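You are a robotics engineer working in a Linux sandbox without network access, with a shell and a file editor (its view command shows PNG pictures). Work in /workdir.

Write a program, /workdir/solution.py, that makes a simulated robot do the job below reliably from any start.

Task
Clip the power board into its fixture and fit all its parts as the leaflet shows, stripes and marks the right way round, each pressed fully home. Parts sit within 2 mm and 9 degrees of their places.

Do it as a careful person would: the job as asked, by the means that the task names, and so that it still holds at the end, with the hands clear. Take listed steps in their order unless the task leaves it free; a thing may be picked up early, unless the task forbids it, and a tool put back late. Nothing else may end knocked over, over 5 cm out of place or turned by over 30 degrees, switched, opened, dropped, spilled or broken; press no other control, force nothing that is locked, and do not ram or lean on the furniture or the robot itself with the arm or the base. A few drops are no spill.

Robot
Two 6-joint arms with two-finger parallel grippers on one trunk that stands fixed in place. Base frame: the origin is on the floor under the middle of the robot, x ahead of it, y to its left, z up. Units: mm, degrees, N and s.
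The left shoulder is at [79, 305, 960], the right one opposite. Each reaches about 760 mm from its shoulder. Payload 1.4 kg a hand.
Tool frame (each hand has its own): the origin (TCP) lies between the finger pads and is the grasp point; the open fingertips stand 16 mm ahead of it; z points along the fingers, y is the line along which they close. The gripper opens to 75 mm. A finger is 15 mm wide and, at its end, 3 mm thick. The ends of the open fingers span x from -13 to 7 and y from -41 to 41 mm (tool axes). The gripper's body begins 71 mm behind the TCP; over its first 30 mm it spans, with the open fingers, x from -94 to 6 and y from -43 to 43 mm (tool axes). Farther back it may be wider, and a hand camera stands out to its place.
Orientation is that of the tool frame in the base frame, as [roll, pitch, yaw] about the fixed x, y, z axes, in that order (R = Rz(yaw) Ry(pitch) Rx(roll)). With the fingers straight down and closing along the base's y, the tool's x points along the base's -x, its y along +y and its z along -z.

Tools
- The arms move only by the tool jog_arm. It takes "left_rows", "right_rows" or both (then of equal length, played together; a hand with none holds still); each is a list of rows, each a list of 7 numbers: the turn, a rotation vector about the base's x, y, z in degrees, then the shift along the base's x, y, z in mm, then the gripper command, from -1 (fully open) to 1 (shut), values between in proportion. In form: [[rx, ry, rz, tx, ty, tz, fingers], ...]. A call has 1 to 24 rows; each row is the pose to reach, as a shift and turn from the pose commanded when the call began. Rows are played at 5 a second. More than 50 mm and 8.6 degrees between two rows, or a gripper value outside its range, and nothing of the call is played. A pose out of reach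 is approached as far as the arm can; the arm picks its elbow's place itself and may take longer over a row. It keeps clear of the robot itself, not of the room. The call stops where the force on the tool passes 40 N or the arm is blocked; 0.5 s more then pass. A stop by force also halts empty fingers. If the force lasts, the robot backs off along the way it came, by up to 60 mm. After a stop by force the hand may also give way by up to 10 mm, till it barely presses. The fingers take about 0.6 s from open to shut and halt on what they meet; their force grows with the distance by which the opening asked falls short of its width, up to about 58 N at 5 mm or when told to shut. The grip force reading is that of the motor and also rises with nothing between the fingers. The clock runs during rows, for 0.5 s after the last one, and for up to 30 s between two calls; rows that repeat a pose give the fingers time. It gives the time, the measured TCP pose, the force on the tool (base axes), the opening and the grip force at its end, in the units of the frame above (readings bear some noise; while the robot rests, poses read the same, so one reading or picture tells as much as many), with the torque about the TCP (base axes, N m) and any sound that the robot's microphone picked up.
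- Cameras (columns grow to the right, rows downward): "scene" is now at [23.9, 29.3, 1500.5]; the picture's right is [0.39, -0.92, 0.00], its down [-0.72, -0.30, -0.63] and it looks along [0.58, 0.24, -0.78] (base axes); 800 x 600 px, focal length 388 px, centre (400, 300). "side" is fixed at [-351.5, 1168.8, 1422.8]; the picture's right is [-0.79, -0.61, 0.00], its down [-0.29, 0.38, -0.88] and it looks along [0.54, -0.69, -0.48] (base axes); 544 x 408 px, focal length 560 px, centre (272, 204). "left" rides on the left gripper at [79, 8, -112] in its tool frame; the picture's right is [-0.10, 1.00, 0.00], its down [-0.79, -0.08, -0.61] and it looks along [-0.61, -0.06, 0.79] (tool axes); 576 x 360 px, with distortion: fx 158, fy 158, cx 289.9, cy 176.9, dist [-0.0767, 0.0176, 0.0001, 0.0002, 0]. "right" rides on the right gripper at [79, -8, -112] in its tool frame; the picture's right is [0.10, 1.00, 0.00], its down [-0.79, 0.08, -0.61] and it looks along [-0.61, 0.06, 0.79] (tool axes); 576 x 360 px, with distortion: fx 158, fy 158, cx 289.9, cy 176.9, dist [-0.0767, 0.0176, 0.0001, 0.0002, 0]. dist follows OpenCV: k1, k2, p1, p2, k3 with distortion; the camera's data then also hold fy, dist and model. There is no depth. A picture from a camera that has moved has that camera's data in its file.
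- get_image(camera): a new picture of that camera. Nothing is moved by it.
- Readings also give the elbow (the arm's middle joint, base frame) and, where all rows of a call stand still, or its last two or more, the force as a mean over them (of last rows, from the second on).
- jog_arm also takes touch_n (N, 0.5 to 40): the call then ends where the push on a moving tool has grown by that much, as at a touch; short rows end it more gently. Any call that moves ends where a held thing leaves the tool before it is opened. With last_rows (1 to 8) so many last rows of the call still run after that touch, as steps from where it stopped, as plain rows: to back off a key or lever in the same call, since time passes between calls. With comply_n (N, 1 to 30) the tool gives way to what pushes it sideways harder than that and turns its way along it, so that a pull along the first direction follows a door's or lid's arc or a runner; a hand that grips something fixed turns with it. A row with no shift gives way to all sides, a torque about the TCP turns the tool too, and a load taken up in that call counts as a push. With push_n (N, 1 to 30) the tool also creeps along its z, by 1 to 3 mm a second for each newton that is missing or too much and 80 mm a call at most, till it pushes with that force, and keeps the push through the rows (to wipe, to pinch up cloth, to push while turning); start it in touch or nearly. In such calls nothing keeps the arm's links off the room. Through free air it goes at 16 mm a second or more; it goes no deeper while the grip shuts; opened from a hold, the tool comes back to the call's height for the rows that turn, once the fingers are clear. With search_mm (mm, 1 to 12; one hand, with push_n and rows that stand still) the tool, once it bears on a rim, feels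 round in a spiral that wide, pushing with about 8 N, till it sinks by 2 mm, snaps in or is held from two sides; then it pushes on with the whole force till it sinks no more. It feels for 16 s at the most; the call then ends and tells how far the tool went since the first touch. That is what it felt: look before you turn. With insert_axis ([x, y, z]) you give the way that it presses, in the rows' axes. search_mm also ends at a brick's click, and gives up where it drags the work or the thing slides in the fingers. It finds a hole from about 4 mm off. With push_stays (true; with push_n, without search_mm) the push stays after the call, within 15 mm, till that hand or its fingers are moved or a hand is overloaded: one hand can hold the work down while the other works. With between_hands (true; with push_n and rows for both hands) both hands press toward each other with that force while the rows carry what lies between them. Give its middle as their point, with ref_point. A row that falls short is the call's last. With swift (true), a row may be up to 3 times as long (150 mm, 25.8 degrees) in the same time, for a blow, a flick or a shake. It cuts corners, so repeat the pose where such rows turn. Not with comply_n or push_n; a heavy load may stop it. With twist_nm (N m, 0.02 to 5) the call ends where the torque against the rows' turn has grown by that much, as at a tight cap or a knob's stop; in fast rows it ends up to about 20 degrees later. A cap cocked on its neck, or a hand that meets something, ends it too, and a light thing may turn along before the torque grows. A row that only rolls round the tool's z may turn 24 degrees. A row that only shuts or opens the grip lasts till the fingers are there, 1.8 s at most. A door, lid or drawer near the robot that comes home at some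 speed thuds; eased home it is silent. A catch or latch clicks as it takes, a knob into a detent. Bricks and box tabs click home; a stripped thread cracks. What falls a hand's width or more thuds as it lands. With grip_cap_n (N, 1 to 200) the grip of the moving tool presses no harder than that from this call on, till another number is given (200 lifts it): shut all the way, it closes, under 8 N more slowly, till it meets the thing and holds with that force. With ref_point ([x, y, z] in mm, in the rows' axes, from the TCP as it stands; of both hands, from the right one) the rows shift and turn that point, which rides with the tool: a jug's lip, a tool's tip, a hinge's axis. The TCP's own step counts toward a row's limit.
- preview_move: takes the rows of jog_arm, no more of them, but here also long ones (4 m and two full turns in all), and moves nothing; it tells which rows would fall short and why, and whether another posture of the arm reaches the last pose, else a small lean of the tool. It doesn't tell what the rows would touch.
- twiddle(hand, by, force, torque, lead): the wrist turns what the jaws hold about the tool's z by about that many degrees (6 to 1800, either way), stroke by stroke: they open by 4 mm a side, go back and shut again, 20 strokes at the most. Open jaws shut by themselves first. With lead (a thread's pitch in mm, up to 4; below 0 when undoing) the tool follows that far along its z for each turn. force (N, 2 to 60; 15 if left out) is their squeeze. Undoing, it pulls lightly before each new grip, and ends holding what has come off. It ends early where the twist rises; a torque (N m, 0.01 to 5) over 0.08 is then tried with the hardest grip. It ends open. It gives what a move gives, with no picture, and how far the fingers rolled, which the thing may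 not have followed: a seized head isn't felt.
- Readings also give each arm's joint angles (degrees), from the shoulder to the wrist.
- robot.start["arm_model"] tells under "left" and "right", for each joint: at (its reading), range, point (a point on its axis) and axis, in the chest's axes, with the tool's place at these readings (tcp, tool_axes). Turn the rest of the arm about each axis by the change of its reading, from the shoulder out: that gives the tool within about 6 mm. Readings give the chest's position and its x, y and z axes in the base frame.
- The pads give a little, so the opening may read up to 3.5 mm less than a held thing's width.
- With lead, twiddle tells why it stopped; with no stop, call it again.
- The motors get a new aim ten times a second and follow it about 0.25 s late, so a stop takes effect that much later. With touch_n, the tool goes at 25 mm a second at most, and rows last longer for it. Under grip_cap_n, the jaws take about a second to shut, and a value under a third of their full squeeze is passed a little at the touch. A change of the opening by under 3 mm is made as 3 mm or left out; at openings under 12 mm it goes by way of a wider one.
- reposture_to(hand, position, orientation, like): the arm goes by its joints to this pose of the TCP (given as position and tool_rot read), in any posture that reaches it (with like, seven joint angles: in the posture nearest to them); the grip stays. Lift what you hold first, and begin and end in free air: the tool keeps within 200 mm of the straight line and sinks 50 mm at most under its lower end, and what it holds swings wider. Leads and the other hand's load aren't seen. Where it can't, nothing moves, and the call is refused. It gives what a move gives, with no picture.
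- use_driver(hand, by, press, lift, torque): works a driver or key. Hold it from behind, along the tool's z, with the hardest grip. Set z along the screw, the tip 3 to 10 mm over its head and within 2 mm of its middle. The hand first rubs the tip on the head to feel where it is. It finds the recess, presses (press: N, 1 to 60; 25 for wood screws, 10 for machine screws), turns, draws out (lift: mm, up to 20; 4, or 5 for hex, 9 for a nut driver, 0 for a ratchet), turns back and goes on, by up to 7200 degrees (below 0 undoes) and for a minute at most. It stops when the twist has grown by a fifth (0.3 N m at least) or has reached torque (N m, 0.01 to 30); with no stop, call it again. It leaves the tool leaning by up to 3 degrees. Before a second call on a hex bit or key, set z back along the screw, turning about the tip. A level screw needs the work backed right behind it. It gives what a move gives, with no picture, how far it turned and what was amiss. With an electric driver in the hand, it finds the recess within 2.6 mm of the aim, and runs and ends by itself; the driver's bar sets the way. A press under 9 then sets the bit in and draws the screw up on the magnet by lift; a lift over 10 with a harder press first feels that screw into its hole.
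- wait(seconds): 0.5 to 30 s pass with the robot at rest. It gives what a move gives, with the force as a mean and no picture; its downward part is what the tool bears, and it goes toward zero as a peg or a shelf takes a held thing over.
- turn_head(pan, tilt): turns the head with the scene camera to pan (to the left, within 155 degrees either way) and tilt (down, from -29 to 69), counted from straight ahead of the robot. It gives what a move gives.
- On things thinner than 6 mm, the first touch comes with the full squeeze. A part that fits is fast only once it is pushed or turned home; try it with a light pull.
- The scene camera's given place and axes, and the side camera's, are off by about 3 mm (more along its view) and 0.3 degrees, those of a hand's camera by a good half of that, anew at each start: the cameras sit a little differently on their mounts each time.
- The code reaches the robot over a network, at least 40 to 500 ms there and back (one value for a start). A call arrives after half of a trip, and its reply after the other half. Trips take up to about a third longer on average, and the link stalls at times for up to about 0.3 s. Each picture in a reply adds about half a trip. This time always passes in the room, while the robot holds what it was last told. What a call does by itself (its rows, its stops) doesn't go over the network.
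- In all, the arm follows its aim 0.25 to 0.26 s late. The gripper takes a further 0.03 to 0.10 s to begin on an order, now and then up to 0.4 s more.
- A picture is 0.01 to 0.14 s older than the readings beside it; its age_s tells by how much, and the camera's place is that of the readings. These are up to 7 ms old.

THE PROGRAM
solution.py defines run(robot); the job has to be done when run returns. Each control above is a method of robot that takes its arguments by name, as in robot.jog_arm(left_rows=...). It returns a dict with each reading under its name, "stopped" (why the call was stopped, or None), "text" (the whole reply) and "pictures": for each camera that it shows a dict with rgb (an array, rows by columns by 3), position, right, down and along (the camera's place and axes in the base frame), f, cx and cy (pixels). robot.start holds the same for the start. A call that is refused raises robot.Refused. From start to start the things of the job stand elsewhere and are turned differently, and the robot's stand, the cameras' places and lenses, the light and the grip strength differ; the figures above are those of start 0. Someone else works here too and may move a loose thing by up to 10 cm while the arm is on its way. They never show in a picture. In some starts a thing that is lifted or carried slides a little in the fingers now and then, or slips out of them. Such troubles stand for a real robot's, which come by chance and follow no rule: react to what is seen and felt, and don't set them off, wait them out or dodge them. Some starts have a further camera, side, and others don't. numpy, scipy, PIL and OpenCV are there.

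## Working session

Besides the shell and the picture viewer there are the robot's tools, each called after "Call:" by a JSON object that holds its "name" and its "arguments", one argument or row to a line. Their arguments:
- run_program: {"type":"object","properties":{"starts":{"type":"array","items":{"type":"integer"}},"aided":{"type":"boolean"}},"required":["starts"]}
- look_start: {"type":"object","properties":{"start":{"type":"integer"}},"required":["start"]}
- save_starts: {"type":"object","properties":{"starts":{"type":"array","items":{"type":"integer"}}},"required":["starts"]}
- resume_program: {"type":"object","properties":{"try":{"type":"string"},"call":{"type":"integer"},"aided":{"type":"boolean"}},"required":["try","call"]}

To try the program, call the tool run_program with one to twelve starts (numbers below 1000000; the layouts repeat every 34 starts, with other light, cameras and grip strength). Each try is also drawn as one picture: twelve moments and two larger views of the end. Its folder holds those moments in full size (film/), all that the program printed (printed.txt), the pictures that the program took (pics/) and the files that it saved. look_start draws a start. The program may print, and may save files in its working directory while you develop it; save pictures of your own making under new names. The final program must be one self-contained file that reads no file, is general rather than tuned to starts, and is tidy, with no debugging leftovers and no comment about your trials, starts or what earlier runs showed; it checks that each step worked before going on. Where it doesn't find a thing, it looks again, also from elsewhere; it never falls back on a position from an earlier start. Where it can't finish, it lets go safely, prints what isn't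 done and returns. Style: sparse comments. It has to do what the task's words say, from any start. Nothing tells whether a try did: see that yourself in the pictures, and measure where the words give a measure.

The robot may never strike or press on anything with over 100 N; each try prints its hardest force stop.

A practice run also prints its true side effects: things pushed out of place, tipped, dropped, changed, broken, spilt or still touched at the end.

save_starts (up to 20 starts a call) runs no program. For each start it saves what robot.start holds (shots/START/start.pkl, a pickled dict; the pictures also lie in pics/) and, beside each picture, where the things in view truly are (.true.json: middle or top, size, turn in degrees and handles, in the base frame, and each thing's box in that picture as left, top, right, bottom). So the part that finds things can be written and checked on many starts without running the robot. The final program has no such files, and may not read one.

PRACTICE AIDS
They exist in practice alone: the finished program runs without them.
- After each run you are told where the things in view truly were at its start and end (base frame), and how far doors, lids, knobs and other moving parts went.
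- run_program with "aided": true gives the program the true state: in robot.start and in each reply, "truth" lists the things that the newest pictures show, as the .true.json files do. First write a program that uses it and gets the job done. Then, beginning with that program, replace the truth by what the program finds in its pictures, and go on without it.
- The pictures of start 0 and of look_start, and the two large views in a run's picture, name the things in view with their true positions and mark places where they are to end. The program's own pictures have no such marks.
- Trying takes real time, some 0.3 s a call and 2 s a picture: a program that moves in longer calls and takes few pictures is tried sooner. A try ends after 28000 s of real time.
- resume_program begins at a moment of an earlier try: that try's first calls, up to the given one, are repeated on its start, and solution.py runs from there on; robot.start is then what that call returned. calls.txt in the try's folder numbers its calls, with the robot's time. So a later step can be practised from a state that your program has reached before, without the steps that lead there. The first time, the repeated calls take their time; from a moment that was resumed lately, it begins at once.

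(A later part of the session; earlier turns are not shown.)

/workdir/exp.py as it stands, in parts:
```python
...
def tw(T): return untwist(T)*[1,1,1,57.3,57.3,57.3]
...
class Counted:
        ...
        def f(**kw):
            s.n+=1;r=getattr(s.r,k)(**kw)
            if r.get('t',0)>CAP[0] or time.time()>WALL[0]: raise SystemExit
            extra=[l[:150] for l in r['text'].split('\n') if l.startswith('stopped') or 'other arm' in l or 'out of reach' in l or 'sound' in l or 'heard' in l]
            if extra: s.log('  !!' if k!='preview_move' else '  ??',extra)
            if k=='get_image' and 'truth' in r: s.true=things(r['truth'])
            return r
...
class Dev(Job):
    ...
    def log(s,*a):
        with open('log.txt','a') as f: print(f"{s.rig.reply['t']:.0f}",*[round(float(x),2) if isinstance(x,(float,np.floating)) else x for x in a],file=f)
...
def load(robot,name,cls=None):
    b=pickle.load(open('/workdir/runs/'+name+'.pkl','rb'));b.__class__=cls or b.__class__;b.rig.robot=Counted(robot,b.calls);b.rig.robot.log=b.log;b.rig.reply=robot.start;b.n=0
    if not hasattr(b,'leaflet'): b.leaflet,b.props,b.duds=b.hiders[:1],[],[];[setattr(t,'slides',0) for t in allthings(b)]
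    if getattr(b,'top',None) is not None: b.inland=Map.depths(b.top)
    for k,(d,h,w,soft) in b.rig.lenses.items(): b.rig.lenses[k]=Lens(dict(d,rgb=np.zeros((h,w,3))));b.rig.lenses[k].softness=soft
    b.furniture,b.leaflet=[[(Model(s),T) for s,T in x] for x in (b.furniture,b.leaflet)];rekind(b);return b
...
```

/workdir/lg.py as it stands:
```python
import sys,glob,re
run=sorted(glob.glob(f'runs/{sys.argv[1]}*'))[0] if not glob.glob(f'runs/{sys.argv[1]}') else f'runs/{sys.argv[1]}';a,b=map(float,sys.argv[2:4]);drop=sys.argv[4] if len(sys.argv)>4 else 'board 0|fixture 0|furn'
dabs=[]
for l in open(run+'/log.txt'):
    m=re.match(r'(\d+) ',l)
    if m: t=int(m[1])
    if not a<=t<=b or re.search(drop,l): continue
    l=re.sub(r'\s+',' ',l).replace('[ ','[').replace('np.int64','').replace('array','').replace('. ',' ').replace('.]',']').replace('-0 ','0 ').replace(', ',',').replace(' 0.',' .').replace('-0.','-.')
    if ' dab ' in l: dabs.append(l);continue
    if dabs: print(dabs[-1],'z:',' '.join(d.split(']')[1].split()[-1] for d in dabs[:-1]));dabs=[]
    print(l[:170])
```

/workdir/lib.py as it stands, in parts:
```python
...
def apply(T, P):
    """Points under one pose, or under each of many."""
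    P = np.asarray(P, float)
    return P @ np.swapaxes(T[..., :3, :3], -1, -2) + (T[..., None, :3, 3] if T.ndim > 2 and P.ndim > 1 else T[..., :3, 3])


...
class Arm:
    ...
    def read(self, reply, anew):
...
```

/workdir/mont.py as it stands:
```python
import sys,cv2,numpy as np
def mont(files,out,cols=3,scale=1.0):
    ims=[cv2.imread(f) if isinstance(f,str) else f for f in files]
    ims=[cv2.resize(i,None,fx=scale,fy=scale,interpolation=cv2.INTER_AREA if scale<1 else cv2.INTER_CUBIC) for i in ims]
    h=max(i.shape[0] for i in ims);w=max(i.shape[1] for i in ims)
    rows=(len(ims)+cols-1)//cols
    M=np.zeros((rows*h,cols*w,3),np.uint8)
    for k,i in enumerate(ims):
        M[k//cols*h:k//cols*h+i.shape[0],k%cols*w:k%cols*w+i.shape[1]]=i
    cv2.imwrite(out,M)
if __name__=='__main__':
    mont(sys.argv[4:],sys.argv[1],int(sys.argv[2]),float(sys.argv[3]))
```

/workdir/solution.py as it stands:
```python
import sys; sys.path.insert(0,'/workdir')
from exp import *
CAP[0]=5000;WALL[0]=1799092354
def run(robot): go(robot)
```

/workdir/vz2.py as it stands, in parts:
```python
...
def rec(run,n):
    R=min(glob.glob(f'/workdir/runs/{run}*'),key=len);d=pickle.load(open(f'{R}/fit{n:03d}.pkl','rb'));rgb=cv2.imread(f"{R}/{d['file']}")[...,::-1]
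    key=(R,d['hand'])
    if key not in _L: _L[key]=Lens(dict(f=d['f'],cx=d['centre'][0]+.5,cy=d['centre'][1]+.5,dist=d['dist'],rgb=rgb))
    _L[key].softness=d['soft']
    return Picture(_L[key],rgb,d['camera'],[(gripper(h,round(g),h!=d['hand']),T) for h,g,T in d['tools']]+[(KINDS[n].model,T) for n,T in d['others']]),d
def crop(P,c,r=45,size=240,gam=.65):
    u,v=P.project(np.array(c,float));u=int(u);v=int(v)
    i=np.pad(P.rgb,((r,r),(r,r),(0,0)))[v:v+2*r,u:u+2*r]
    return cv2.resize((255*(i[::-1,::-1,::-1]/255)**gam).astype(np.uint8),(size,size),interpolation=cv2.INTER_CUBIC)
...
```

```bash
cd /workdir; for r in 044_start24 044_start58 044_start92 044_start126 045_start24 045_start58; do echo "## $r"; grep -h "==\|TROUBLE\|FAILED\|seize\|hold\|foot" runs/$r/log.txt | cut -c1-100 | awk '{printf "%s; ", substr($0,1,60)}' | sed 's/  */ /g; s/call [0-9]* cpu [0-9]* MB [0-9]*//g' | cut -c1-900; echo; done
```

```text
## 044_start24
115 seize right True 22.8 24 [ 0. 0.2 -0. -0. 0. -0.; 168 seize left True 12.9 14 [-0. 0.6 0. 0.1 0. 0.1; 

## 044_start58
92 seize right True 22.9 24 [-0. 0.3 0. 0. -0. 0.2; 133 seize left True 12.9 14 [ 0. 0.3 0. 0.1 -0. -0. ; 

## 044_start92
102 seize right True 22.7 24 [-0. -0.1 -0. 0.4 -0. -0.; 149 seize left True 13.1 14 [ 0. 1. 0. 0.2 0. -0.1; 

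## 044_start126
104 seize right True 22.7 24 [-0. 0.6 0. 0.2 0. 0.; 148 seize left True 13.0 14 [-0. 0.2 -0. -0. -0. 0.1; 

## 045_start24
121 seize right True 31.5 33 [-0. -1. 0. -0.2 0. -0.; 174 seize left True 42.0 42 [-0.3 -0. 0. -0. 0.1 0.2; 256 seize left True 41.5 42 [ 1.2 -0. 0. 0. -0.2 -0.2; 316 seize left True 12.9 14 [-0. -0. -0. 0. 0. -0.1; 

## 045_start58
105 seize right True 31.4 33 [ 0. -0.3 0. -0.2 0. 0.; 
```

```bash
cd /workdir; for r in 044_start24 044_start58 045_start24 045_start58; do echo "## $r"; grep -v "see \|furn\|weigh\|ident" runs/$r/log.txt | cut -c1-170 | head -24; done; ls runs/044_start24 | grep -v "^fit\|^shot" | head -30; grep -l "plate" e?.py p?.py t9*.py t10*.py
```

```text
## 044_start24
102 base [  1.  750.8]
102 plan header 0.73 right (np.int64(24), array([  5.3,   0. ,  20.2, 169.4,   0. , -60.9]))
115   seize right True 22.8 24 [ 0.   0.2 -0.  -0.   0.  -0.1]
148 base [  1.  750.4]
148 plan three-way terminal 1.01 left (np.int64(14), array([   0.8,    0. ,   21.1,   -0. , -172.7,   -0. ]))
168   seize left True 12.9 14 [-0.   0.6  0.   0.1  0.   0.1]
## 044_start58
85 base [  1.  750.4]
85 plan header 0.75 right (np.int64(24), array([  5.3,   0. ,  20.2, 169.4,   0. , -60.9]))
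92   seize right True 22.9 24 [-0.   0.3  0.   0.  -0.   0.2]
121 base [  1.  750.1]
121 plan three-way terminal 0.98 left (np.int64(14), array([  -0.1,    0. ,   23.7,   -0. , -169. ,   -0. ]))
133   seize left True 12.9 14 [ 0.   0.3  0.   0.1 -0.  -0. ]
## 045_start24
105 base [  1.  751.1]
105 plan transformer 4.22 right (np.int64(42), array([  0. ,  15.8,  22.7,  93.3,  93.3, -49.9]))
121   seize right True 31.5 33 [-0.  -1.   0.  -0.2  0.  -0.3]
149 plan transformer 0.36 left (np.int64(42), array([  0. ,  -7.9,  23. , -98.6,  98.6,  44.3]))
174   seize left True 42.0 42 [-0.3 -0.   0.  -0.   0.1  0.2]
229 base [  1.  744.8]
229 plan transformer 0.35 left (np.int64(42), array([  0. ,  -7. ,  19.7, -99.8,  99.8,  43. ]))
256   seize left True 41.5 42 [ 1.2 -0.   0.   0.  -0.2 -0.2]
295 base [  1.  750.3]
295 plan three-way terminal 1.0 left (np.int64(14), array([   1.2,    0. ,   22. ,   -0. , -172.2,   -0. ]))
316   seize left True 12.9 14 [-0.  -0.  -0.   0.   0.  -0.1]
## 045_start58
92 base [  1.  749.9]
92 plan transformer inf None None
105   seize right True 31.4 33 [ 0.  -0.3  0.  -0.2  0.   0.1]
114   !! ['heard: thud, thud']
calls.txt
film
film.png
learn.txt
log.txt
odd001.jpg
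pics
printed.txt
scene001.pkl
scene001.png
solution.py
```

```bash
cd /workdir; cat runs/044_start24/solution.py | cut -c1-200; rm -f v/*; python - <<'E'
import cv2,glob,numpy as np
rows=[]
for r in ('044_start24','044_start58','044_start92','044_start126','045_start24','045_start58'):
    fs=sorted(glob.glob(f'/workdir/runs/{r}/film/*.png'));print(r,[f.split('_')[-1][:-4] for f in fs],cv2.imread(fs[0]).shape)
E
```

```text
import sys; sys.path.insert(0,'/workdir')
from exp import *
import lib
def run(robot):
    b=begin(robot);lib.ROCK={24:0,58:2,92:3.5,126:5}[startno()]
    b.survey()
    for arm in b.arms.values(): b.park(b.other(arm));b.calibrate(arm)
    b.mounted=True
    for name,pl in (('header',(471,-248,750)),('three-way terminal',(354,193,750))):
        b.inspect([np.array(pl,float)]);p=b.parts[-1];b.check(p);b.log('base',p.T[2,2:]);b.fetch(p,b.goal(p));v=View(b,p.holder);b.examine(v,p)
        print(name,[(t['name'][:6],t['centre'],t['tilt']) for t in v.true if 'plate' in t['name']])
        b.release(p);b.parts.remove(p)
044_start24 ['0s', '10s', '28s', '47s', '60s', '78s', '90s', '107s', '121s', '148s', '166s', '185s'] (400, 640, 3)
044_start58 ['0s', '8s', '26s', '39s', '51s', '65s', '71s', '90s', '103s', '121s', '139s', '148s'] (400, 640, 3)
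044_start92 ['0s', '10s', '29s', '43s', '55s', '71s', '92s', '103s', '115s', '136s', '154s', '165s'] (400, 640, 3)
044_start126 ['0s', '9s', '28s', '41s', '53s', '68s', '88s', '99s', '116s', '134s', '153s', '163s'] (400, 640, 3)
045_start24 ['0s', '22s', '46s', '65s', '83s', '113s', '144s', '174s', '208s', '247s', '312s', '358s'] (400, 640, 3)
045_start58 ['0s', '8s', '20s', '34s', '39s', '51s', '57s', '71s', '92s', '106s', '113s', '125s'] (400, 640, 3)
```

```bash
cd /workdir; for r in 044_start24 044_start58 044_start92 044_start126 045_start24 045_start58; do echo $r; cut -c1-200 runs/$r/printed.txt | head -5; done; python - <<'E'
import cv2,glob,numpy as np
rows=[]
for r,ks in (('044_start24',(8,9,11)),('044_start58',(7,8,11)),('044_start92',(7,8,11)),('044_start126',(7,8,11)),('045_start24',(5,6,11)),('045_start58',(9,10,11))):
    fs=sorted(glob.glob(f'/workdir/runs/{r}/film/*.png'));ims=[cv2.imread(fs[k])[80:360,90:560].copy() for k in ks]
    for i,k in zip(ims,ks): cv2.putText(i,r+' '+fs[k][-8:-4],(2,20),0,.5,(0,255,255))
    rows.append(np.hstack(ims))
cv2.imwrite('/workdir/v/a.png',cv2.resize(np.vstack(rows),None,fx=.85,fy=.85,interpolation=cv2.INTER_AREA))
E
```

```text
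044_start24
header [('wide k', [507.0, -275.0, 767.0], 6)]
three-way terminal [('narrow', [352.0, 232.0, 785.0], 2), ('wide k', [506.0, -264.0, 759.0], 6)]
044_start58
header [('wide k', [509.0, -278.0, 768.0], 6)]
three-way terminal [('narrow', [349.0, 235.0, 782.0], 3), ('wide k', [513.0, -260.0, 758.0], 5)]
044_start92
header [('wide k', [508.0, -273.0, 768.0], 6)]
three-way terminal [('narrow', [347.0, 236.0, 783.0], 4), ('wide k', [501.0, -264.0, 759.0], 5)]
044_start126
header [('wide k', [510.0, -274.0, 770.0], 6)]
three-way terminal [('narrow', [348.0, 235.0, 786.0], 5), ('wide k', [509.0, -263.0, 758.0], 5)]
045_start24
transformer []
header []
three-way terminal [('narrow', [351.0, 232.0, 778.0], 1)]
Traceback (most recent call last):
045_start58
Traceback (most recent call last):
```

View /workdir/v/a.png

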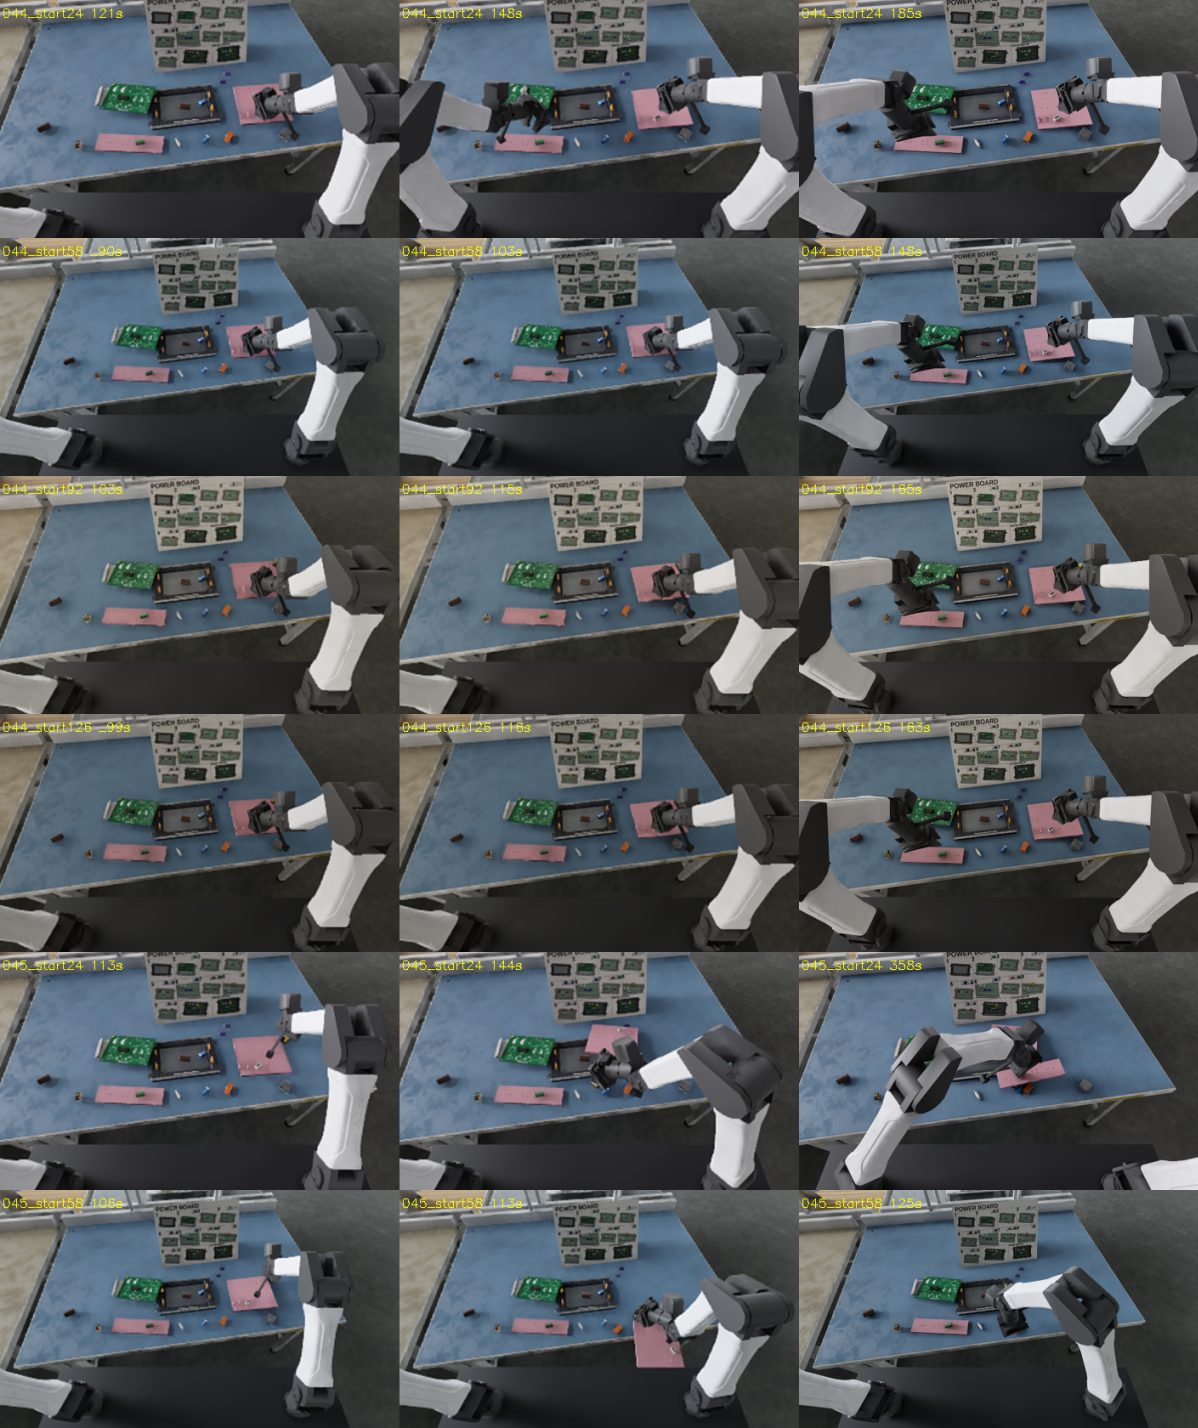

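```bash
cd /workdir; grep -n "relay\|sits .* [56] " runs/050_start153/log.txt | cut -d: -f2 | awk '$1>980' | sed 's/  */ /g' | cut -c1-110 | tail -52; cat runs/050_start153/printed.txt | cut -c1-300 | head
```

```text
1016 plan relay 0.1 inf None
1026 see 207 r relay 0.72 50 0.75 |T -0 0 -1 y-1 t-1
1026 see 208 r relay 0.66 22 0.73 |T -0 0 -1 y-1 t-1
1035 see 210 l relay 0.69 63 0.8 [ 2 0 0 0 -1 0] |T 0 -2 -1 y-0 t-0
1035 see 211 r relay 0.91 108 0.89 [ 0 0 0 0 -1 0] |T 0 -1 -1 y-0 t-1
1035 see 212 r relay 0.91 109 0.89 [ 0 0 0 0 -1 0] |T 0 -1 -1 y-0 t-1
1035 plan relay 0.1 inf None
1044 see 214 r relay 0.8 55 0.74 |T 0 -0 0 y-0 t-1
1044 see 215 r relay 0.78 52 0.78 |T 0 -0 0 y-0 t-1
1067 see 220 r relay 0.89 146 0.74 |T 0 0 1 y-1 t0
1067 sits True 5 [ 0. -0.3 -1.1 -0.2 -0.9 -0.2] 117
1067 == 14 fit the relay call 515 cpu 235 MB 261
1073 see 224 r relay 0.74 395 0.82 [ 0 2 -2 -2 0 -1] |T 6 -1 -3 y-1 t3
1073 plan relay inf None None
1082 see 225 r relay 0.88 148 0.71 [0 3 1 1 0 1] |T 3 0 -2 y-1 t2
1084 see 226 r relay 0.88 134 0.8 [0 0 0 0 0 1] |T 3 0 -2 y0 t2
1091 see 227 r relay 0.81 72 0.84 [0 0 0 0 0 0] |T 3 0 -2 y0 t-0
1102 see 228 r relay 0.9 161 0.73 [-1 2 0 0 1 2] |T -0 0 -1 y1 t1
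1114 see 229 l relay 0.84 484 0.85 [ 0 0 0 0 -1 -1] |T -0 0 -1 y1 t0
1114 plan relay 0.43 left (np.int64(13), array([ -5. , 0. , 24.8, 0. , 151.3, 0. ]))
1120 see 230 l relay 0.91 149 0.68 [ 1 0 0 0 0 -1] |T 0 1 -0 y-0 t0
1121 see 231 l relay 0.76 106 0.65 [0 0 0 0 0 1] |T 1 1 -1 y0 t0
1137 see 234 r relay 0.79 253 0.94 [-1 0 2 1 -1 1] |T -1 1 0 y1 t-1
1137 see 235 l relay 0.94 94 0.7 [0 0 0 0 0 0] |T -1 1 0 y1 t-1
1137 see 236 l relay 0.94 94 0.7 [0 0 0 0 0 0] |T -1 1 0 y1 t-1
1137 plan relay 0.12 inf None
1154 see 238 l relay 0.88 134 0.84 |T 1 0 -0 y1 t-1
1154 see 239 l relay 0.88 135 0.86 |T 1 0 -0 y1 t-1
1184 see 245 l relay 0.86 200 0.9 |T 0 -1 1 y1 t0
1184 sits True 6 [-0. 0.3 -0.8 1.1 -0.1 -0.5] 148
1184 see 246 l relay 0.74 306 0.83 |T 0 -1 1 y-1 t0
1184 sits True 5 [-1.8 0.3 0.1 1. 4.7 0.5] 392
1323 see 279 l relay 0.73 291 0.9 |T 0 -1 1 y1 t0
1323 sits True 6 [-0.8 1. -0.3 3.5 1. -0.7] 330
1440 see 312 l relay 0.94 64 0.82 |T 0 -0 1 y0 t0
1440 sits True 6 [ 0.3 0.1 0.4 0.5 -1.7 -0. ] 355
1440 see 313 l relay 0.8 82 0.88 |T 0 -1 1 y0 t0
1440 sits True 5 [ 0.3 0.1 0.8 -0.3 -2.7 0.8] 443
1580 see 337 l relay 0.8 156 0.92 |T 0 -0 1 y0 t0
1580 sits True 6 [ 0.2 -0.1 -0.3 -1.7 -0.8 -0.8] 404
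1580 see 338 l relay 0.75 229 0.9 |T 0 -1 1 y0 t0
1580 sits True 5 [-0.2 -0.4 -0.2 -2.9 1.1 -1.2] 635
2308 see 508 r relay 0.79 470 0.91 |T -2 -1 1 y0 t0
2308 sits True 6 [-0.7 -1.5 -1.7 -2.5 -0.8 1.4] 699
2308 see 509 r relay 0.47 -15 0.41 |T -2 -14 1 y0 t0
2308 sits False 5 [ 0.8 0.2 2. -2.7 -2.4 0.8] 635
2312 see 514 r relay 0.5 2 0.44 |T -2 -14 1 y0 t0
2312 sits True 5 [ 2.2 -1.3 1.3 1.9 -7.2 -2.8] 619
2336 see 522 r relay 0.96 101 0.84 |T -1 -1 1 y0 t0
2336 sits True 6 [-0.1 0. 0.4 -0.1 0.5 0. ] 723
2336 see 524 r relay 0.73 43 0.62 |T -1 -14 1 y0 t0
2336 sits True 5 [-1.4 -1.5 2.3 1.8 -2.9 -0.1] 611
```

```bash
cd /workdir; cat tl.py; python lg.py 050_start153 1799 2312 "see |weigh|shift|sits|gauged" | cut -c1-150
```

```text
# tl.py RUN x y r n0 n1 count : crops of a board place over time
from vz2 import *
run=sys.argv[1];x,y,r,n0,n1,count=map(int,sys.argv[2:8]);R=glob.glob(f'runs/{run}')[0];out=[]
for n in range(n0,n1):
    if not os.path.exists(f:=f'{R}/fit{n:03d}.pkl'): continue
    d=pickle.load(open(f,'rb'))
    if d['name']=='board' and d['match']>.5:
        c=apply(d['T'],(x,y,12));P=apply(inv(d['camera']),c)
        if P[2]<190 and abs(P[0])<P[2] and abs(P[1])<.8*P[2]: out.append((n,c,P[2]))
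ims=[]
for k in sorted(set(np.linspace(0,len(out)-1,count).astype(int))):
    n,c,far=out[k];i=crop(rec(run,n)[0],c,int(158*r/far),200,.7);cv2.putText(i,f'{n}',(2,12),0,.45,(0,255,255),1);ims.append(i)
mont(ims,'v/'+(sys.argv[8:]+['a'])[0]+'.png',5,1)
1799 == 19 fit the large capacitor call 904 cpu 333 MB 271 
1827 plan large capacitor 1.91 right ((25),([9.4,-6 ,12.1,-19.6,-67.4,-28.3])) 
1839 seize right True 23.8 25 [-.7 -1.1 0 0 0 0 ] 
1867 plan large capacitor inf 1.46 None 
1901 seize left True 24.0 25 [0.4 0 0 0 0 0 ] 
1929 plan large capacitor .16 inf None 
1962 dab 2 [-2 -.9 -.1] [-3.5 -1.1 -.2 4.3] 6.07  z: 6.1
1965 press 17 [-1.6 1.1 19 ] [-30.8 32.8 6.2] 
1966 press 23 [-.9 -.7 24.5] [-30.9 31.1 3.3] 
1968 press 27 [2.2 -1.3 23 ] [-30.4 31.9 6 ] 
1968 !! ['stopped in row 3 (left hand): the arm was blocked; the commanded pose is now the measured one'] 
1972 press 0 [-1.2 1.6 3.7] [-32.5 33.8 3.9] 
1975 TROUBLE the large capacitor doesn't go in @go_on_to.fill.fit_part 
2002 plan large capacitor .11 inf None 
2124 dab 13 [-.1 .2 1.3] [0.9 .9 1 1.9] 4.65  z: 4.8 4.7 4.8 4.3 4.7 4.2 4.5 4.2 4 4.5 4.5 4.6
2124 !! ['heard: snap'] 
2126 press 17 [-2.1 .8 20.3] [-31.2 35.5 -.4] 
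2128 press 0 [-.8 2.6 -.5] [-33.9 35.3 -2.6] 
2133 == 20 fit the large capacitor call 1086 cpu 386 MB 290 
2138 plan large capacitor 2.01 right ((25),([11.4,0.2,3.9,0.7,-64.8,1 ])) 
2184 plan large capacitor 2.07 left ((25),([9.6,-.9,2.2,-3.3,-70.8,-4.7])) 
2197 seize left True 23.5 25 [0 0 0 0 0 -0] 
2225 plan large capacitor inf 1.47 None 
2258 seize right True 23.8 25 [-.2 .5 -.1 -.1 -.1 .2] 
2274 plan large capacitor .12 inf None 
2297 dab 2 [0.4 .4 .1] [0 1.6 .1 4.2] 6.66  z: 6.7
2300 press 17 [-1.2 -.1 17.7] [-68.7 35.6 3 ] 
2300 !! ['heard: snap'] 
2301 press 23 [0 .9 17.3] [-68.5 35.8 1.4] 
2303 press 0 [-2.5 -1.2 -.2] [-67.5 36.4 -1.1] 
```

```bash
cd /workdir; rm -f v/*; sed -i 's/P\[2\]<190 and abs(P\[0\])<P\[2\] and abs(P\[1\])<.8\*P\[2\]/P[2]<260 and abs(P[0])<1.5*P[2] and abs(P[1])<1.05*P[2]/' tl.py; python tl.py 050_start153 -20 -46 35 336 526 20; python tl.py 050_start155 -66 -7 30 436 556 15 b; python - <<'E'
import cv2,numpy as np
a,b=[cv2.imread(f'/workdir/v/{n}.png') for n in 'ab'];cv2.imwrite('/workdir/v/a.png',np.vstack([a,b]))
E
grep "see.*board" runs/050_start153/log.txt | awk '$3>=336{printf "%s:%s%s ",$1,$3,$4}'; echo; grep "see.*board" runs/050_start155/log.txt | awk '$3>=436 && $3<556{printf "%s:%s%s ",$1,$3,$4}'
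```

```text
1626:345l 1626:346r 1642:351l 1686:360r 1686:361l 1706:366r 1727:371l 1741:375l 1753:378r 1753:379l 1764:383l 1771:386l 1777:387l 1785:388l 1791:389l 1794:390l 1799:391l 1851:403l 1851:404r 1867:408r 1888:412r 1888:415l 1891:417l 1895:419l 1929:421r 1929:422l 1947:426l 1953:429l 1962:430l 1972:431l 1990:434r 1990:435l 2002:439r 2002:440l 2017:444l 2025:447l 2030:448l 2036:449l 2044:450l 2055:451l 2061:452l 2069:453l 2076:454l 2083:455l 2099:456l 2108:457l 2116:458l 2124:459l 2128:460l 2133:461l 2215:477r 2215:478l 2225:482l 2246:486l 2246:489r 2251:491r 2253:493r 2274:495l 2283:499r 2290:502r 2297:503r 2303:504r 2308:505r 2312:513r 2325:515l 2336:516r 2336:517r 
2675:436r 2677:438r 2706:443l 2706:444r 2719:448r 2724:451r 2731:452r 2735:453r 2766:463l 2780:467r 2780:470l 2804:474r 2814:478l 2821:481l 2826:482l 2832:483l 2838:484l 2843:485l 2849:486l 2856:487l 2860:488l 2864:489l 2902:498r 2902:499l 2926:504r 2926:505l 2951:509l 2951:512r 2953:514r 2956:516r 2986:518l 2986:519r 2996:523r 3002:526r 3009:527r 3022:528r 3037:531l 3037:532r 3047:536r 3053:539r 3060:540r 3064:541r 3068:542r 3074:547r 3076:549r 3087:551l 3089:553l 
```

View /workdir/v/a.png

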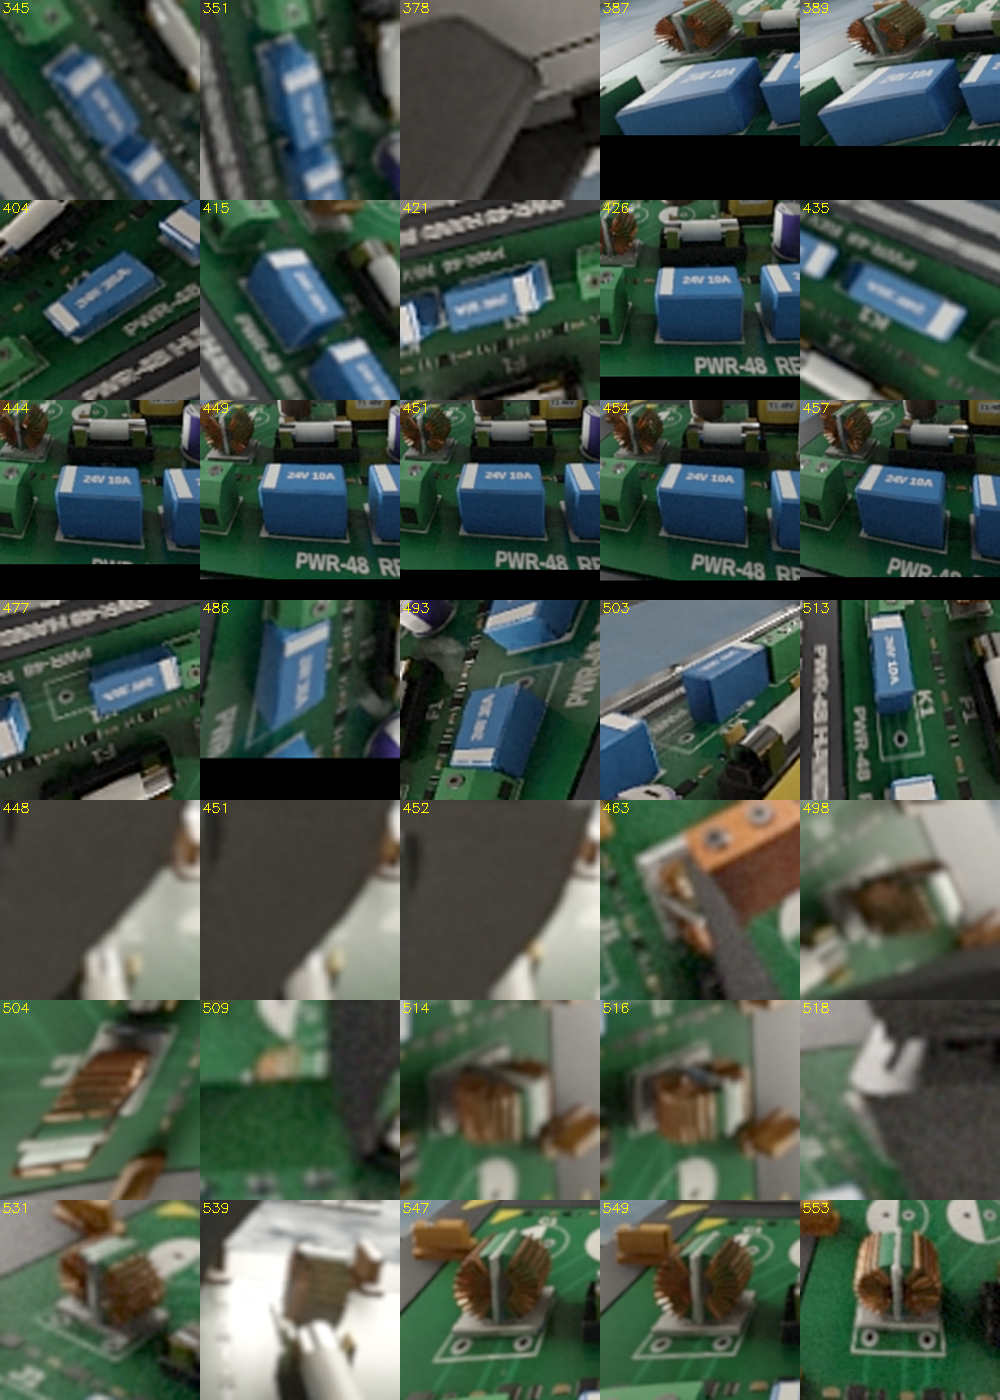

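```bash
cd /workdir; rm -f v/*; cat > tl2.py <<'E'
from vz2 import *
ims=[]
for a in sys.argv[1:]:
    run,x,y,r,n0,n1=a.split(':');x,y,r,n0,n1=map(int,(x,y,r,n0,n1));R=f'runs/{run}';B=None;seen=set()
    times={int(l.split()[2]):l.split()[0] for l in open(R+'/log.txt') if len(l.split())>2 and l.split()[1] in('see','ident')}
    for n in range(n0-30,n1):
        if not os.path.exists(f:=f'{R}/fit{n:03d}.pkl'): continue
        d=pickle.load(open(f,'rb'))
        if d['name']=='board': B=d['T']
        if n<n0 or d['file'] in seen: continue
        seen.add(d['file']);c=apply(B,(x,y,8));P=apply(inv(d['camera']),c)
        if P[2]>20 and abs(P[0])<1.9*P[2] and abs(P[1])<1.2*P[2]:
            i=crop(rec(run,n)[0],c,int(158*r/P[2]),200,.7);cv2.putText(i,f'{n} {times[n]}{d["hand"][0]}',(2,12),0,.45,(0,255,255),1);ims.append(i)
mont(ims,'v/a.png',6,1)
E
python tl2.py 050_start153:-20:-46:35:457:479 050_start155:-66:-7:30:432:506; python lg.py 050_start153 2128 2216 "weigh|shift|sits|gauged|board 0" | cut -c1-110
```

```text
2128 press 0 [-.8 2.6 -.5] [-33.9 35.3 -2.6] 
2133 see 462 l large cap .78 152 .81 |T -1 0 0 y0 t-1 
2133 see 463 l transform .93 817 .94 |T -1 -1 1 y0 t0 
2133 see 464 l header .85 523 .67 |T -1 0 0 y4 t0 
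2133 see 465 l regulator .73 169 .5 |T -1 0 1 y1 t0 
2133 see 466 l small cap .89 236 .9 |T -1 -1 0 y-1 t0 
2133 see 467 l small cap .72 49 .77 |T -1 -2 0 y0 t0 
2133 see 468 l choke .54 89 .85 |T -1 -1 0 y-1 t0 
2133 see 469 l fuse .88 183 .95 |T -1 0 -1 y-180 t-26 
2133 == 20 fit the large capacitor call 1086 cpu 386 MB 290 
2138 see 470 l large cap .77 305 .86 [0 0 -1 0 0 0] |T 1 0 0 y-7 t0 
2138 plan large capacitor 2.01 right ((25),([11.4,0.2,3.9,0.7,-64.8,1 ])) 
2153 see 471 r large cap .76 95 .89 [0 0 -1 0 1 0] |T 1 0 0 y-30 t-1 
2167 see 472 l large cap .74 110 .95 [1 -1 0 -1 -1 3] |T 0 -1 0 y-33 t0 
2176 see 473 l large cap .77 288 .88 [-1 2 0 2 1 0] |T 1 1 0 y-31 t0 
2184 see 474 l large cap .81 338 .95 [0 -1 0 -1 -1 -1] |T 0 0 0 y176 t1 
2184 plan large capacitor 2.07 left ((25),([9.6,-.9,2.2,-3.3,-70.8,-4.7])) 
2190 see 475 l large cap .77 66 .91 [0 0 1 0 0 0] |T 0 1 0 y172 t1 
2192 see 476 l large cap .7 69 .91 [0 0 0 0 0 0] |T 0 1 0 y178 t1 
2197 seize left True 23.5 25 [0 0 0 0 0 -0] 
2215 see 479 r large cap .89 387 .84 [2 0 -1 0 0 -5] |T 1 0 0 y-2 t0 
2215 see 480 l large cap .66 42 .85 [0 0 1 1 0 0] |T 0 -1 0 y-2 t0 
2215 see 481 l large cap .63 37 .85 [0 0 1 1 0 0] |T 0 -1 0 y-2 t0 
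```

View /workdir/v/a.png

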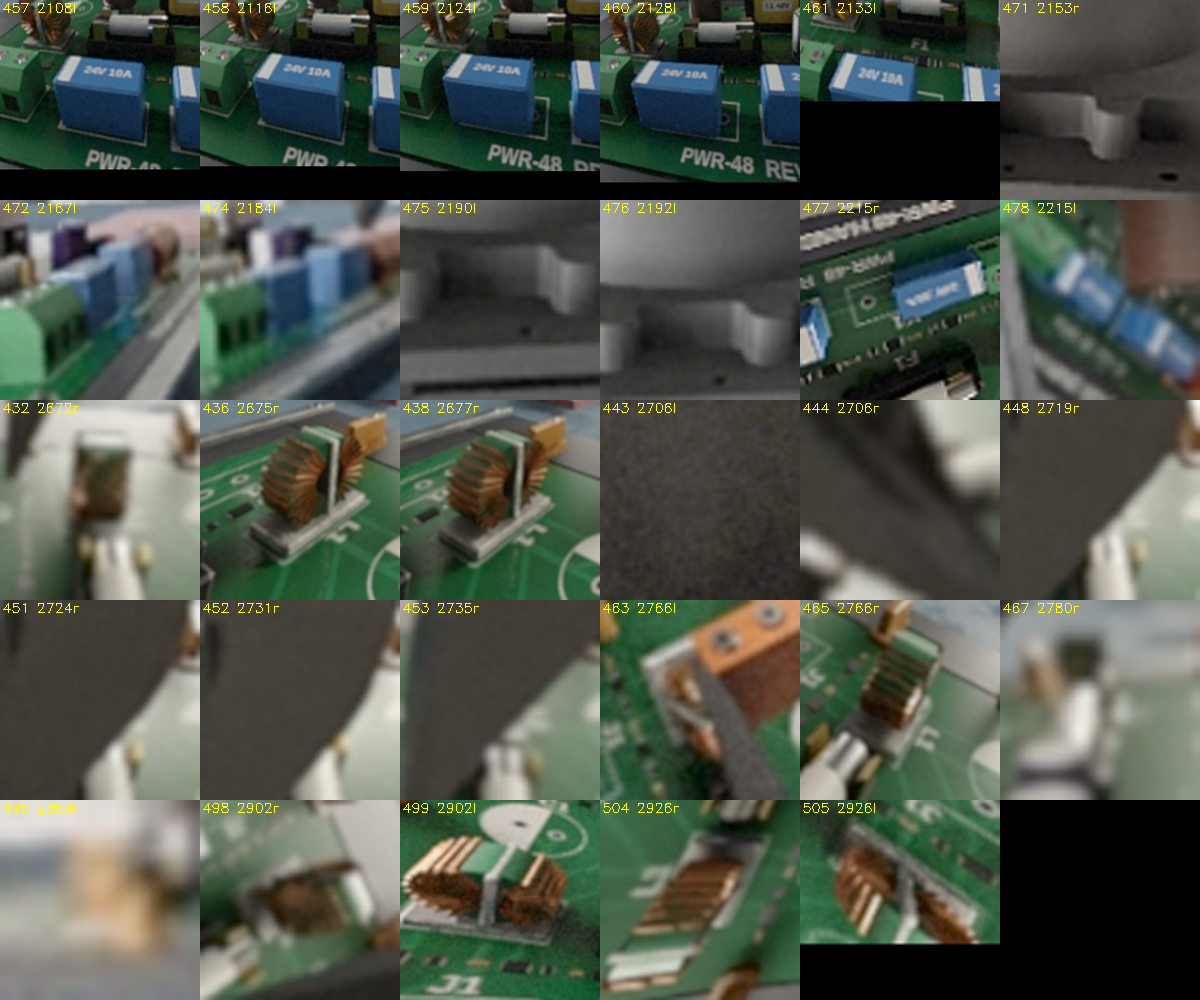

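```bash
cd /workdir; cat > t121.py <<'E'
import glob,re
n=0
for f in sorted(glob.glob('runs/04[0-9]_start*/log.txt')+glob.glob('runs/050*/log.txt')):
    L=open(f).read().split('\n');ok={};n+= any('== 19' in l for l in L)
    for a,b in zip(L,L[1:]):
        if ' sits ' in b and (m:=re.search(r'\|T (\S+) (\S+) (\S+) y(\S+) t(\S+)',a)):
            x,y,z,yaw,t=map(float,m.groups());slot=b.split()[3]
            good=max(abs(x),abs(y),abs(z))<3.5
            if good: ok[slot]=a.split()[0]
            elif slot in ok: print(f[5:-8],'ok at',ok.pop(slot),re.sub(' +',' ',a),b.split()[2])
print(n)
E
python t121.py
```

```text
040_start22 ok at 2084 2573 see 516 l regulator 0.26 -75 -0.31 [0 0 0 0 0 0] |T -3 11 -5 y176 t-180 False
040_start22 ok at 2668 2674 see 535 l regulator 0.81 810 0.83 [ 0 0 3 0 -1 -1] |T 5 -3 -2 y179 t-179 False
046_start140 ok at 1406 1768 see 394 l relay 0.31 -107 0.19 |T -3 -17 1 y0 t0 False
046_start140 ok at 1768 2875 see 612 l relay 0.42 -48 -0.04 |T -26 -23 -3 y13 t-43 False
048_start145 ok at 615 733 see 167 l fuse 0.92 203 0.96 |T -0 -1 -4 y-180 t-102 False
049_start148 ok at 1471 1874 see 455 l relay 0.85 105 0.81 |T 2 -8 1 y7 t0 False
050_start153 ok at 1580 2308 see 509 r relay 0.47 -15 0.41 |T -2 -14 1 y0 t0 False
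050_start154 ok at 677 1105 see 218 l header 0.4 -26 -0.24 |T -67 88 11 y89 t-70 False
050_start155 ok at 2677 3068 see 544 r choke 0.69 104 0.69 |T -5 1 1 y-0 t-5 False
32
```

```bash
cd /workdir; rm -f v/*; cat > t122.py <<'E'
from vz2 import *
for n in (457,458,459,460,461):
    P,d=rec('050_start153',n);B=d['T'];c=apply(B,(-20,-46,16));print(n,'cam in board',apply(inv(B),d['camera'][:3,3]),'relay top in tool',[apply(inv(T),c) for h,g,T in d['tools']][0], tw(inv(B)@d['tools'][0][2]))
E
python t122.py; python lg.py 046_start140 1400 1770 "see |weigh|shift|sits|gauged|plan" | cut -c1-150; echo; python lg.py 049_start148 1465 1990 "see |weigh|shift|sits|gauged|plan" | cut -c1-150;  grep "see.*board" runs/046_start140/log.txt | awk '$1>=1400 && $1<1770{printf "%s:%s%s ",$1,$3,$4}'; echo; grep "see.*board" runs/049_start148/log.txt | awk '$1>=1465 && $1<1880{printf "%s:%s%s ",$1,$3,$4}'
```

```text
457 cam in board [  1.9 -97.8  72.7] relay top in tool [ 73.   15.1 -31.1] [ -27.1   30.7   40.5 -119.5   89.1   44.3]
458 cam in board [  4.1 -96.1  72.3] relay top in tool [ 73.5  16.2 -31.9] [ -28.8   31.6   40.4 -121.1   87.2   44.7]
459 cam in board [  1.1 -97.   70.5] relay top in tool [ 72.4  13.9 -33.4] [ -28.7   31.3   38.2 -119.8   89.2   44.8]
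460 cam in board [ -2.1 -97.9  65. ] relay top in tool [ 68.8   9.9 -37.5] [ -31.6   30.4   32.5 -119.6   90.4   45.8]
461 cam in board [  1.1 -97.5 107.1] relay top in tool [97.  12.9 -5.6] [ -27.3   31.4   75.7 -118.8   90.5   45.9]
1401 dab 2 [0.3 .1 0 ] [1.6 .1 0 -1.2] 4.18  z: 
1411 ?? ['left hand would fall short: row 18,19,20,21,22,23,24 (row 18: the arm would meet the other arm; short by 11.0 mm and 2.0 degrees; no clear p
1411 ?? ['left hand would fall short: row 20,21,22,23,24 (row 20: the arm would meet the other arm; short by 21.0 mm and 3.0 degrees; no clear posture
1411 ?? ['left hand would fall short: row 19,20,21,22,23,24 (row 19: the arm would meet the other arm; short by 20.0 mm and 3.0 degrees; no clear post
1411 ?? ['left hand would fall short: row 19,20,21,22,23,24 (row 19: the arm would meet the other arm; short by 18.0 mm and 3.0 degrees; no clear post
1411 ?? ['left hand would fall short: row 14,15,16,17,18,19,20,21,22,23,24 (row 14: the arm would meet the other arm; short by 34.0 mm and 6.0 degrees
1411 ?? ['left hand would fall short: row 15,16,17,18,19,20,21,22,23,24 (row 15: the arm would meet the other arm; short by 36.0 mm and 6.0 degrees; n
1411 ?? ['left hand would fall short: row 20,21,22,23,24 (row 20: the arm would meet the other arm; short by 4.0 mm and .0 degrees; no clear posture r
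1411 ?? ['left hand would fall short: row 20,21,22,23,24 (row 20: the arm would meet the other arm; short by 4.0 mm and .0 degrees; no clear posture r
1429 TROUBLE the fuse doesn't sit right @fill.fit_part.insert 
1443 seize left False 51.9 38 [0 0 0 0 0 0] 
1445 TROUBLE the fuse is not where it was @fit_part.fetch.pick 
1451 furn [(831,0.83)] 
1451 furn [(666,0.87)] 
1451 furn [(172,0.53)] 
1461 belongs 
1461 ident 338 [510.2 136.1] 
1470 ident 339 [510.2 136.1] 
1490 belongs 
1490 ident 341 [467.8 -34.5] 
1499 belongs 
1499 ident 342 [467.8 -34.5] 
1505 ident 343 [436.2 -44.2] 
1517 ident 344 [436.2 -44.2] 
1538 ident 346 [446.7 56.5] header 311 m0.79 p0.94 | fuse 473 m0.88 p0.94 | 
1547 ident 347 [446.7 56.5] fuse 253 m0.86 p0.89 | 
1553 ident 350 [432.9 76.8] fuse 565 m0.92 p0.93 | 
1572 seize left False 51.9 0 [0 0 0 0 0 0] 
1574 TROUBLE the fuse is not where it was @fit_part.fetch.pick 
1579 furn [(828,0.83)] 
1579 furn [(661,0.87)] 
1579 furn [(174,0.53)] 
1588 ident 355 [510.5 135.7] 
1596 ident 356 [510.5 135.7] 
1617 belongs 
1617 ident 358 [469.9 -33.4] 
1626 belongs 
1626 belongs 
1626 ident 359 [469.9 -33.4] 
1626 ?? ['left hand would fall short: row 20,21,22,23,24 (row 20: the arm would meet the other arm; short by 9.0 mm and 3.0 degrees; another posture o
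1626 ?? ['left hand would fall short: row 20,21,22,23,24 (row 20: the arm would meet the other arm; short by 10.0 mm and 3.0 degrees; another posture 
1626 ?? ['left hand would fall short: row 19,20,21,22,23,24 (row 19: the arm would meet the other arm; short by 19.0 mm and 8.0 degrees; another postu
1626 ?? ['left hand would fall short: row 21,22,23,24 (row 21: the arm would meet the other arm; short by 20.0 mm and 4.0 degrees; another posture of 
1626 ?? ['left hand would fall short: row 20,21,22,23,24 (row 20: the arm would meet the other arm; short by 28.0 mm and 8.0 degrees; another posture 
1626 ?? ['left hand would fall short: row 20,21,22,23,24 (row 20: the arm would meet the other arm; short by 15.0 mm and 4.0 degrees; another posture 
1626 ?? ['left hand would fall short: row 19,20,21,22,23,24 (row 19: the arm would meet the other arm; short by 16.0 mm and 5.0 degrees; another postu
1626 ?? ['left hand would fall short: row 20,21,22,23,24 (row 20: the arm would meet the other arm; short by 39.0 mm and 11.0 degrees; another posture
1650 ident 361 [447.6 57.2] header 361 m0.83 p0.96 | fuse 524 m0.88 p0.95 | 
1664 ident 362 [447.6 57.2] fuse 245 m0.83 p0.90 | 
1682 seize left True 39.9 38 [-2.8 0 0 0 .9 -.2] 
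1688 !! ['heard: pop'] 
1756 dab 99 [0.1 -.1 0 ] [0.1 -.1 0 ] True  z: .6 .8 .6 .1
1762 press 8 [-1.8 -.5 8.9] 
1762 !! ['heard: snap'] 
1764 press 17 [-1.2 -1.1 7.7] 
1766 press 0 [1.1 -.9 .5] 

1466 dab 3 [0.2 .8 0 ] [0.2 -.3 0 -.1] 5.55  z: 
1471 == 15 fit the four-way terminal call 748 cpu 253 MB 259 
1487 seize right True 39.1 40 [1.7 0 0 0 0 .2] 
1522 seize left True 13.3 14 [0 -.1 0 .2 0 -.1] 
1570 dab 4 [-2 0 -0] [-2.2 2.6 .1 6 ] 6.16  z: 6.2 6 6.2
1573 !! ['heard: snap'] 
1576 dab 5 [-1.8 -.5 -.1] [-.6 -.1 0 -1.4] 6.15  z: 
1578 press 0 [1.3 -1 .8] [66.3 -46.9 -3 ] 
1583 == 16 fit the three-way terminal call 817 cpu 267 MB 259 
1599 seize left True 29.2 30 [-.2 0 0 0 0 0 ] 
1633 seize right True 13.3 14 [0.6 0 -.1 -.1 0 .2] 
1672 TROUBLE the right hand doesn't get to where it should @fill.fit_part.insert [-74 11 86 71 0 1] [42 55 68 33 -32 -52] 
1684 TROUBLE the right hand doesn't get to where it should @fill.fit_part.insert [-74 11 86 71 0 1] [42 56 69 32 -31 -53] 
1710 ident 422 [354.9 90.7] three-wa 1523 M0.40 m0.74 p0.87 | 
1757 seize right True 29.2 30 [0.9 0 0 0 0 -.2] 
1790 seize left True 13.3 14 [0.1 -.1 0 0 0 -.1] 
1806 ?? ['right hand would fall short: row 13,14 (row 13: the arm would meet the other arm; short by 24.0 mm and 2.0 degrees; no clear posture reaches
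1806 ?? ['right hand would fall short: row 15,16 (row 15: the arm would meet the other arm; short by 28.0 mm and 3.0 degrees; no clear posture reaches
1806 ?? ['right hand would fall short: row 15,16,17,18,19 (row 15: the arm would meet the other arm; short by 5.0 mm and 1.0 degrees; no clear posture
1806 ?? ['right hand would fall short: row 15,16,17 (row 15: the arm would meet the other arm; short by 11.0 mm and 1.0 degrees; no clear posture reac
1806 ?? ['right hand would fall short: row 15,16,17,18,19 (row 15: the arm would meet the other arm; short by 43.0 mm and 6.0 degrees; no clear postur
1806 ?? ['right hand would fall short: row 14,15,16,17,18,19 (row 14: the arm would meet the other arm; short by 7.0 mm and 1.0 degrees; no clear post
1806 ?? ['right hand would fall short: row 17,18,19,20 (row 17: the arm would meet the other arm; short by 21.0 mm and 2.0 degrees; no clear posture r
1806 ?? ['right hand would fall short: row 21,22,23,24 (row 21: the arm would meet the other arm; short by 28.0 mm and 3.0 degrees; no clear posture r
1865 dab 2 [0.4 -.2 0 ] [-.2 -.2 .1 .7] 5.3  z: 5.3
1865 !! ['heard: snap'] 
1867 press 17 [0.2 -2.1 16.1] [-62.8 -46.9 -1 ] 
1869 press 0 [0.9 -.7 1.7] [-63.9 -47.5 -1.1] 
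1893 TROUBLE the relay doesn't sit right @fill.fit_part.insert 
1917 seize left True 11.9 13 [0 -.3 0 -.1 0 .1] 
1401:317r 1406:318r 1410:325r 1411:327r 1427:329l 1429:331l 1701:366r 1710:371r 1710:372l 1721:376r 1731:380l 1738:383l 1742:384l 1747:385l 1752:386l 1756:387l 1768:389l 
1466:350r 1471:353r 1499:363l 1499:364r 1514:368r 1532:374r 1542:378l 1551:381l 1558:382l 1565:383l 1570:384l 1576:385l 1578:386l 1583:387l 1609:395r 1625:401r 1627:403r 1629:405r 1656:407l 1656:408r 1664:412r 1676:415r 1767:427l 1767:428r 1780:434l 1783:436l 1785:438l 1848:447l 1857:450l 1865:451l 1869:452l 1874:453l 1878:459l 
```

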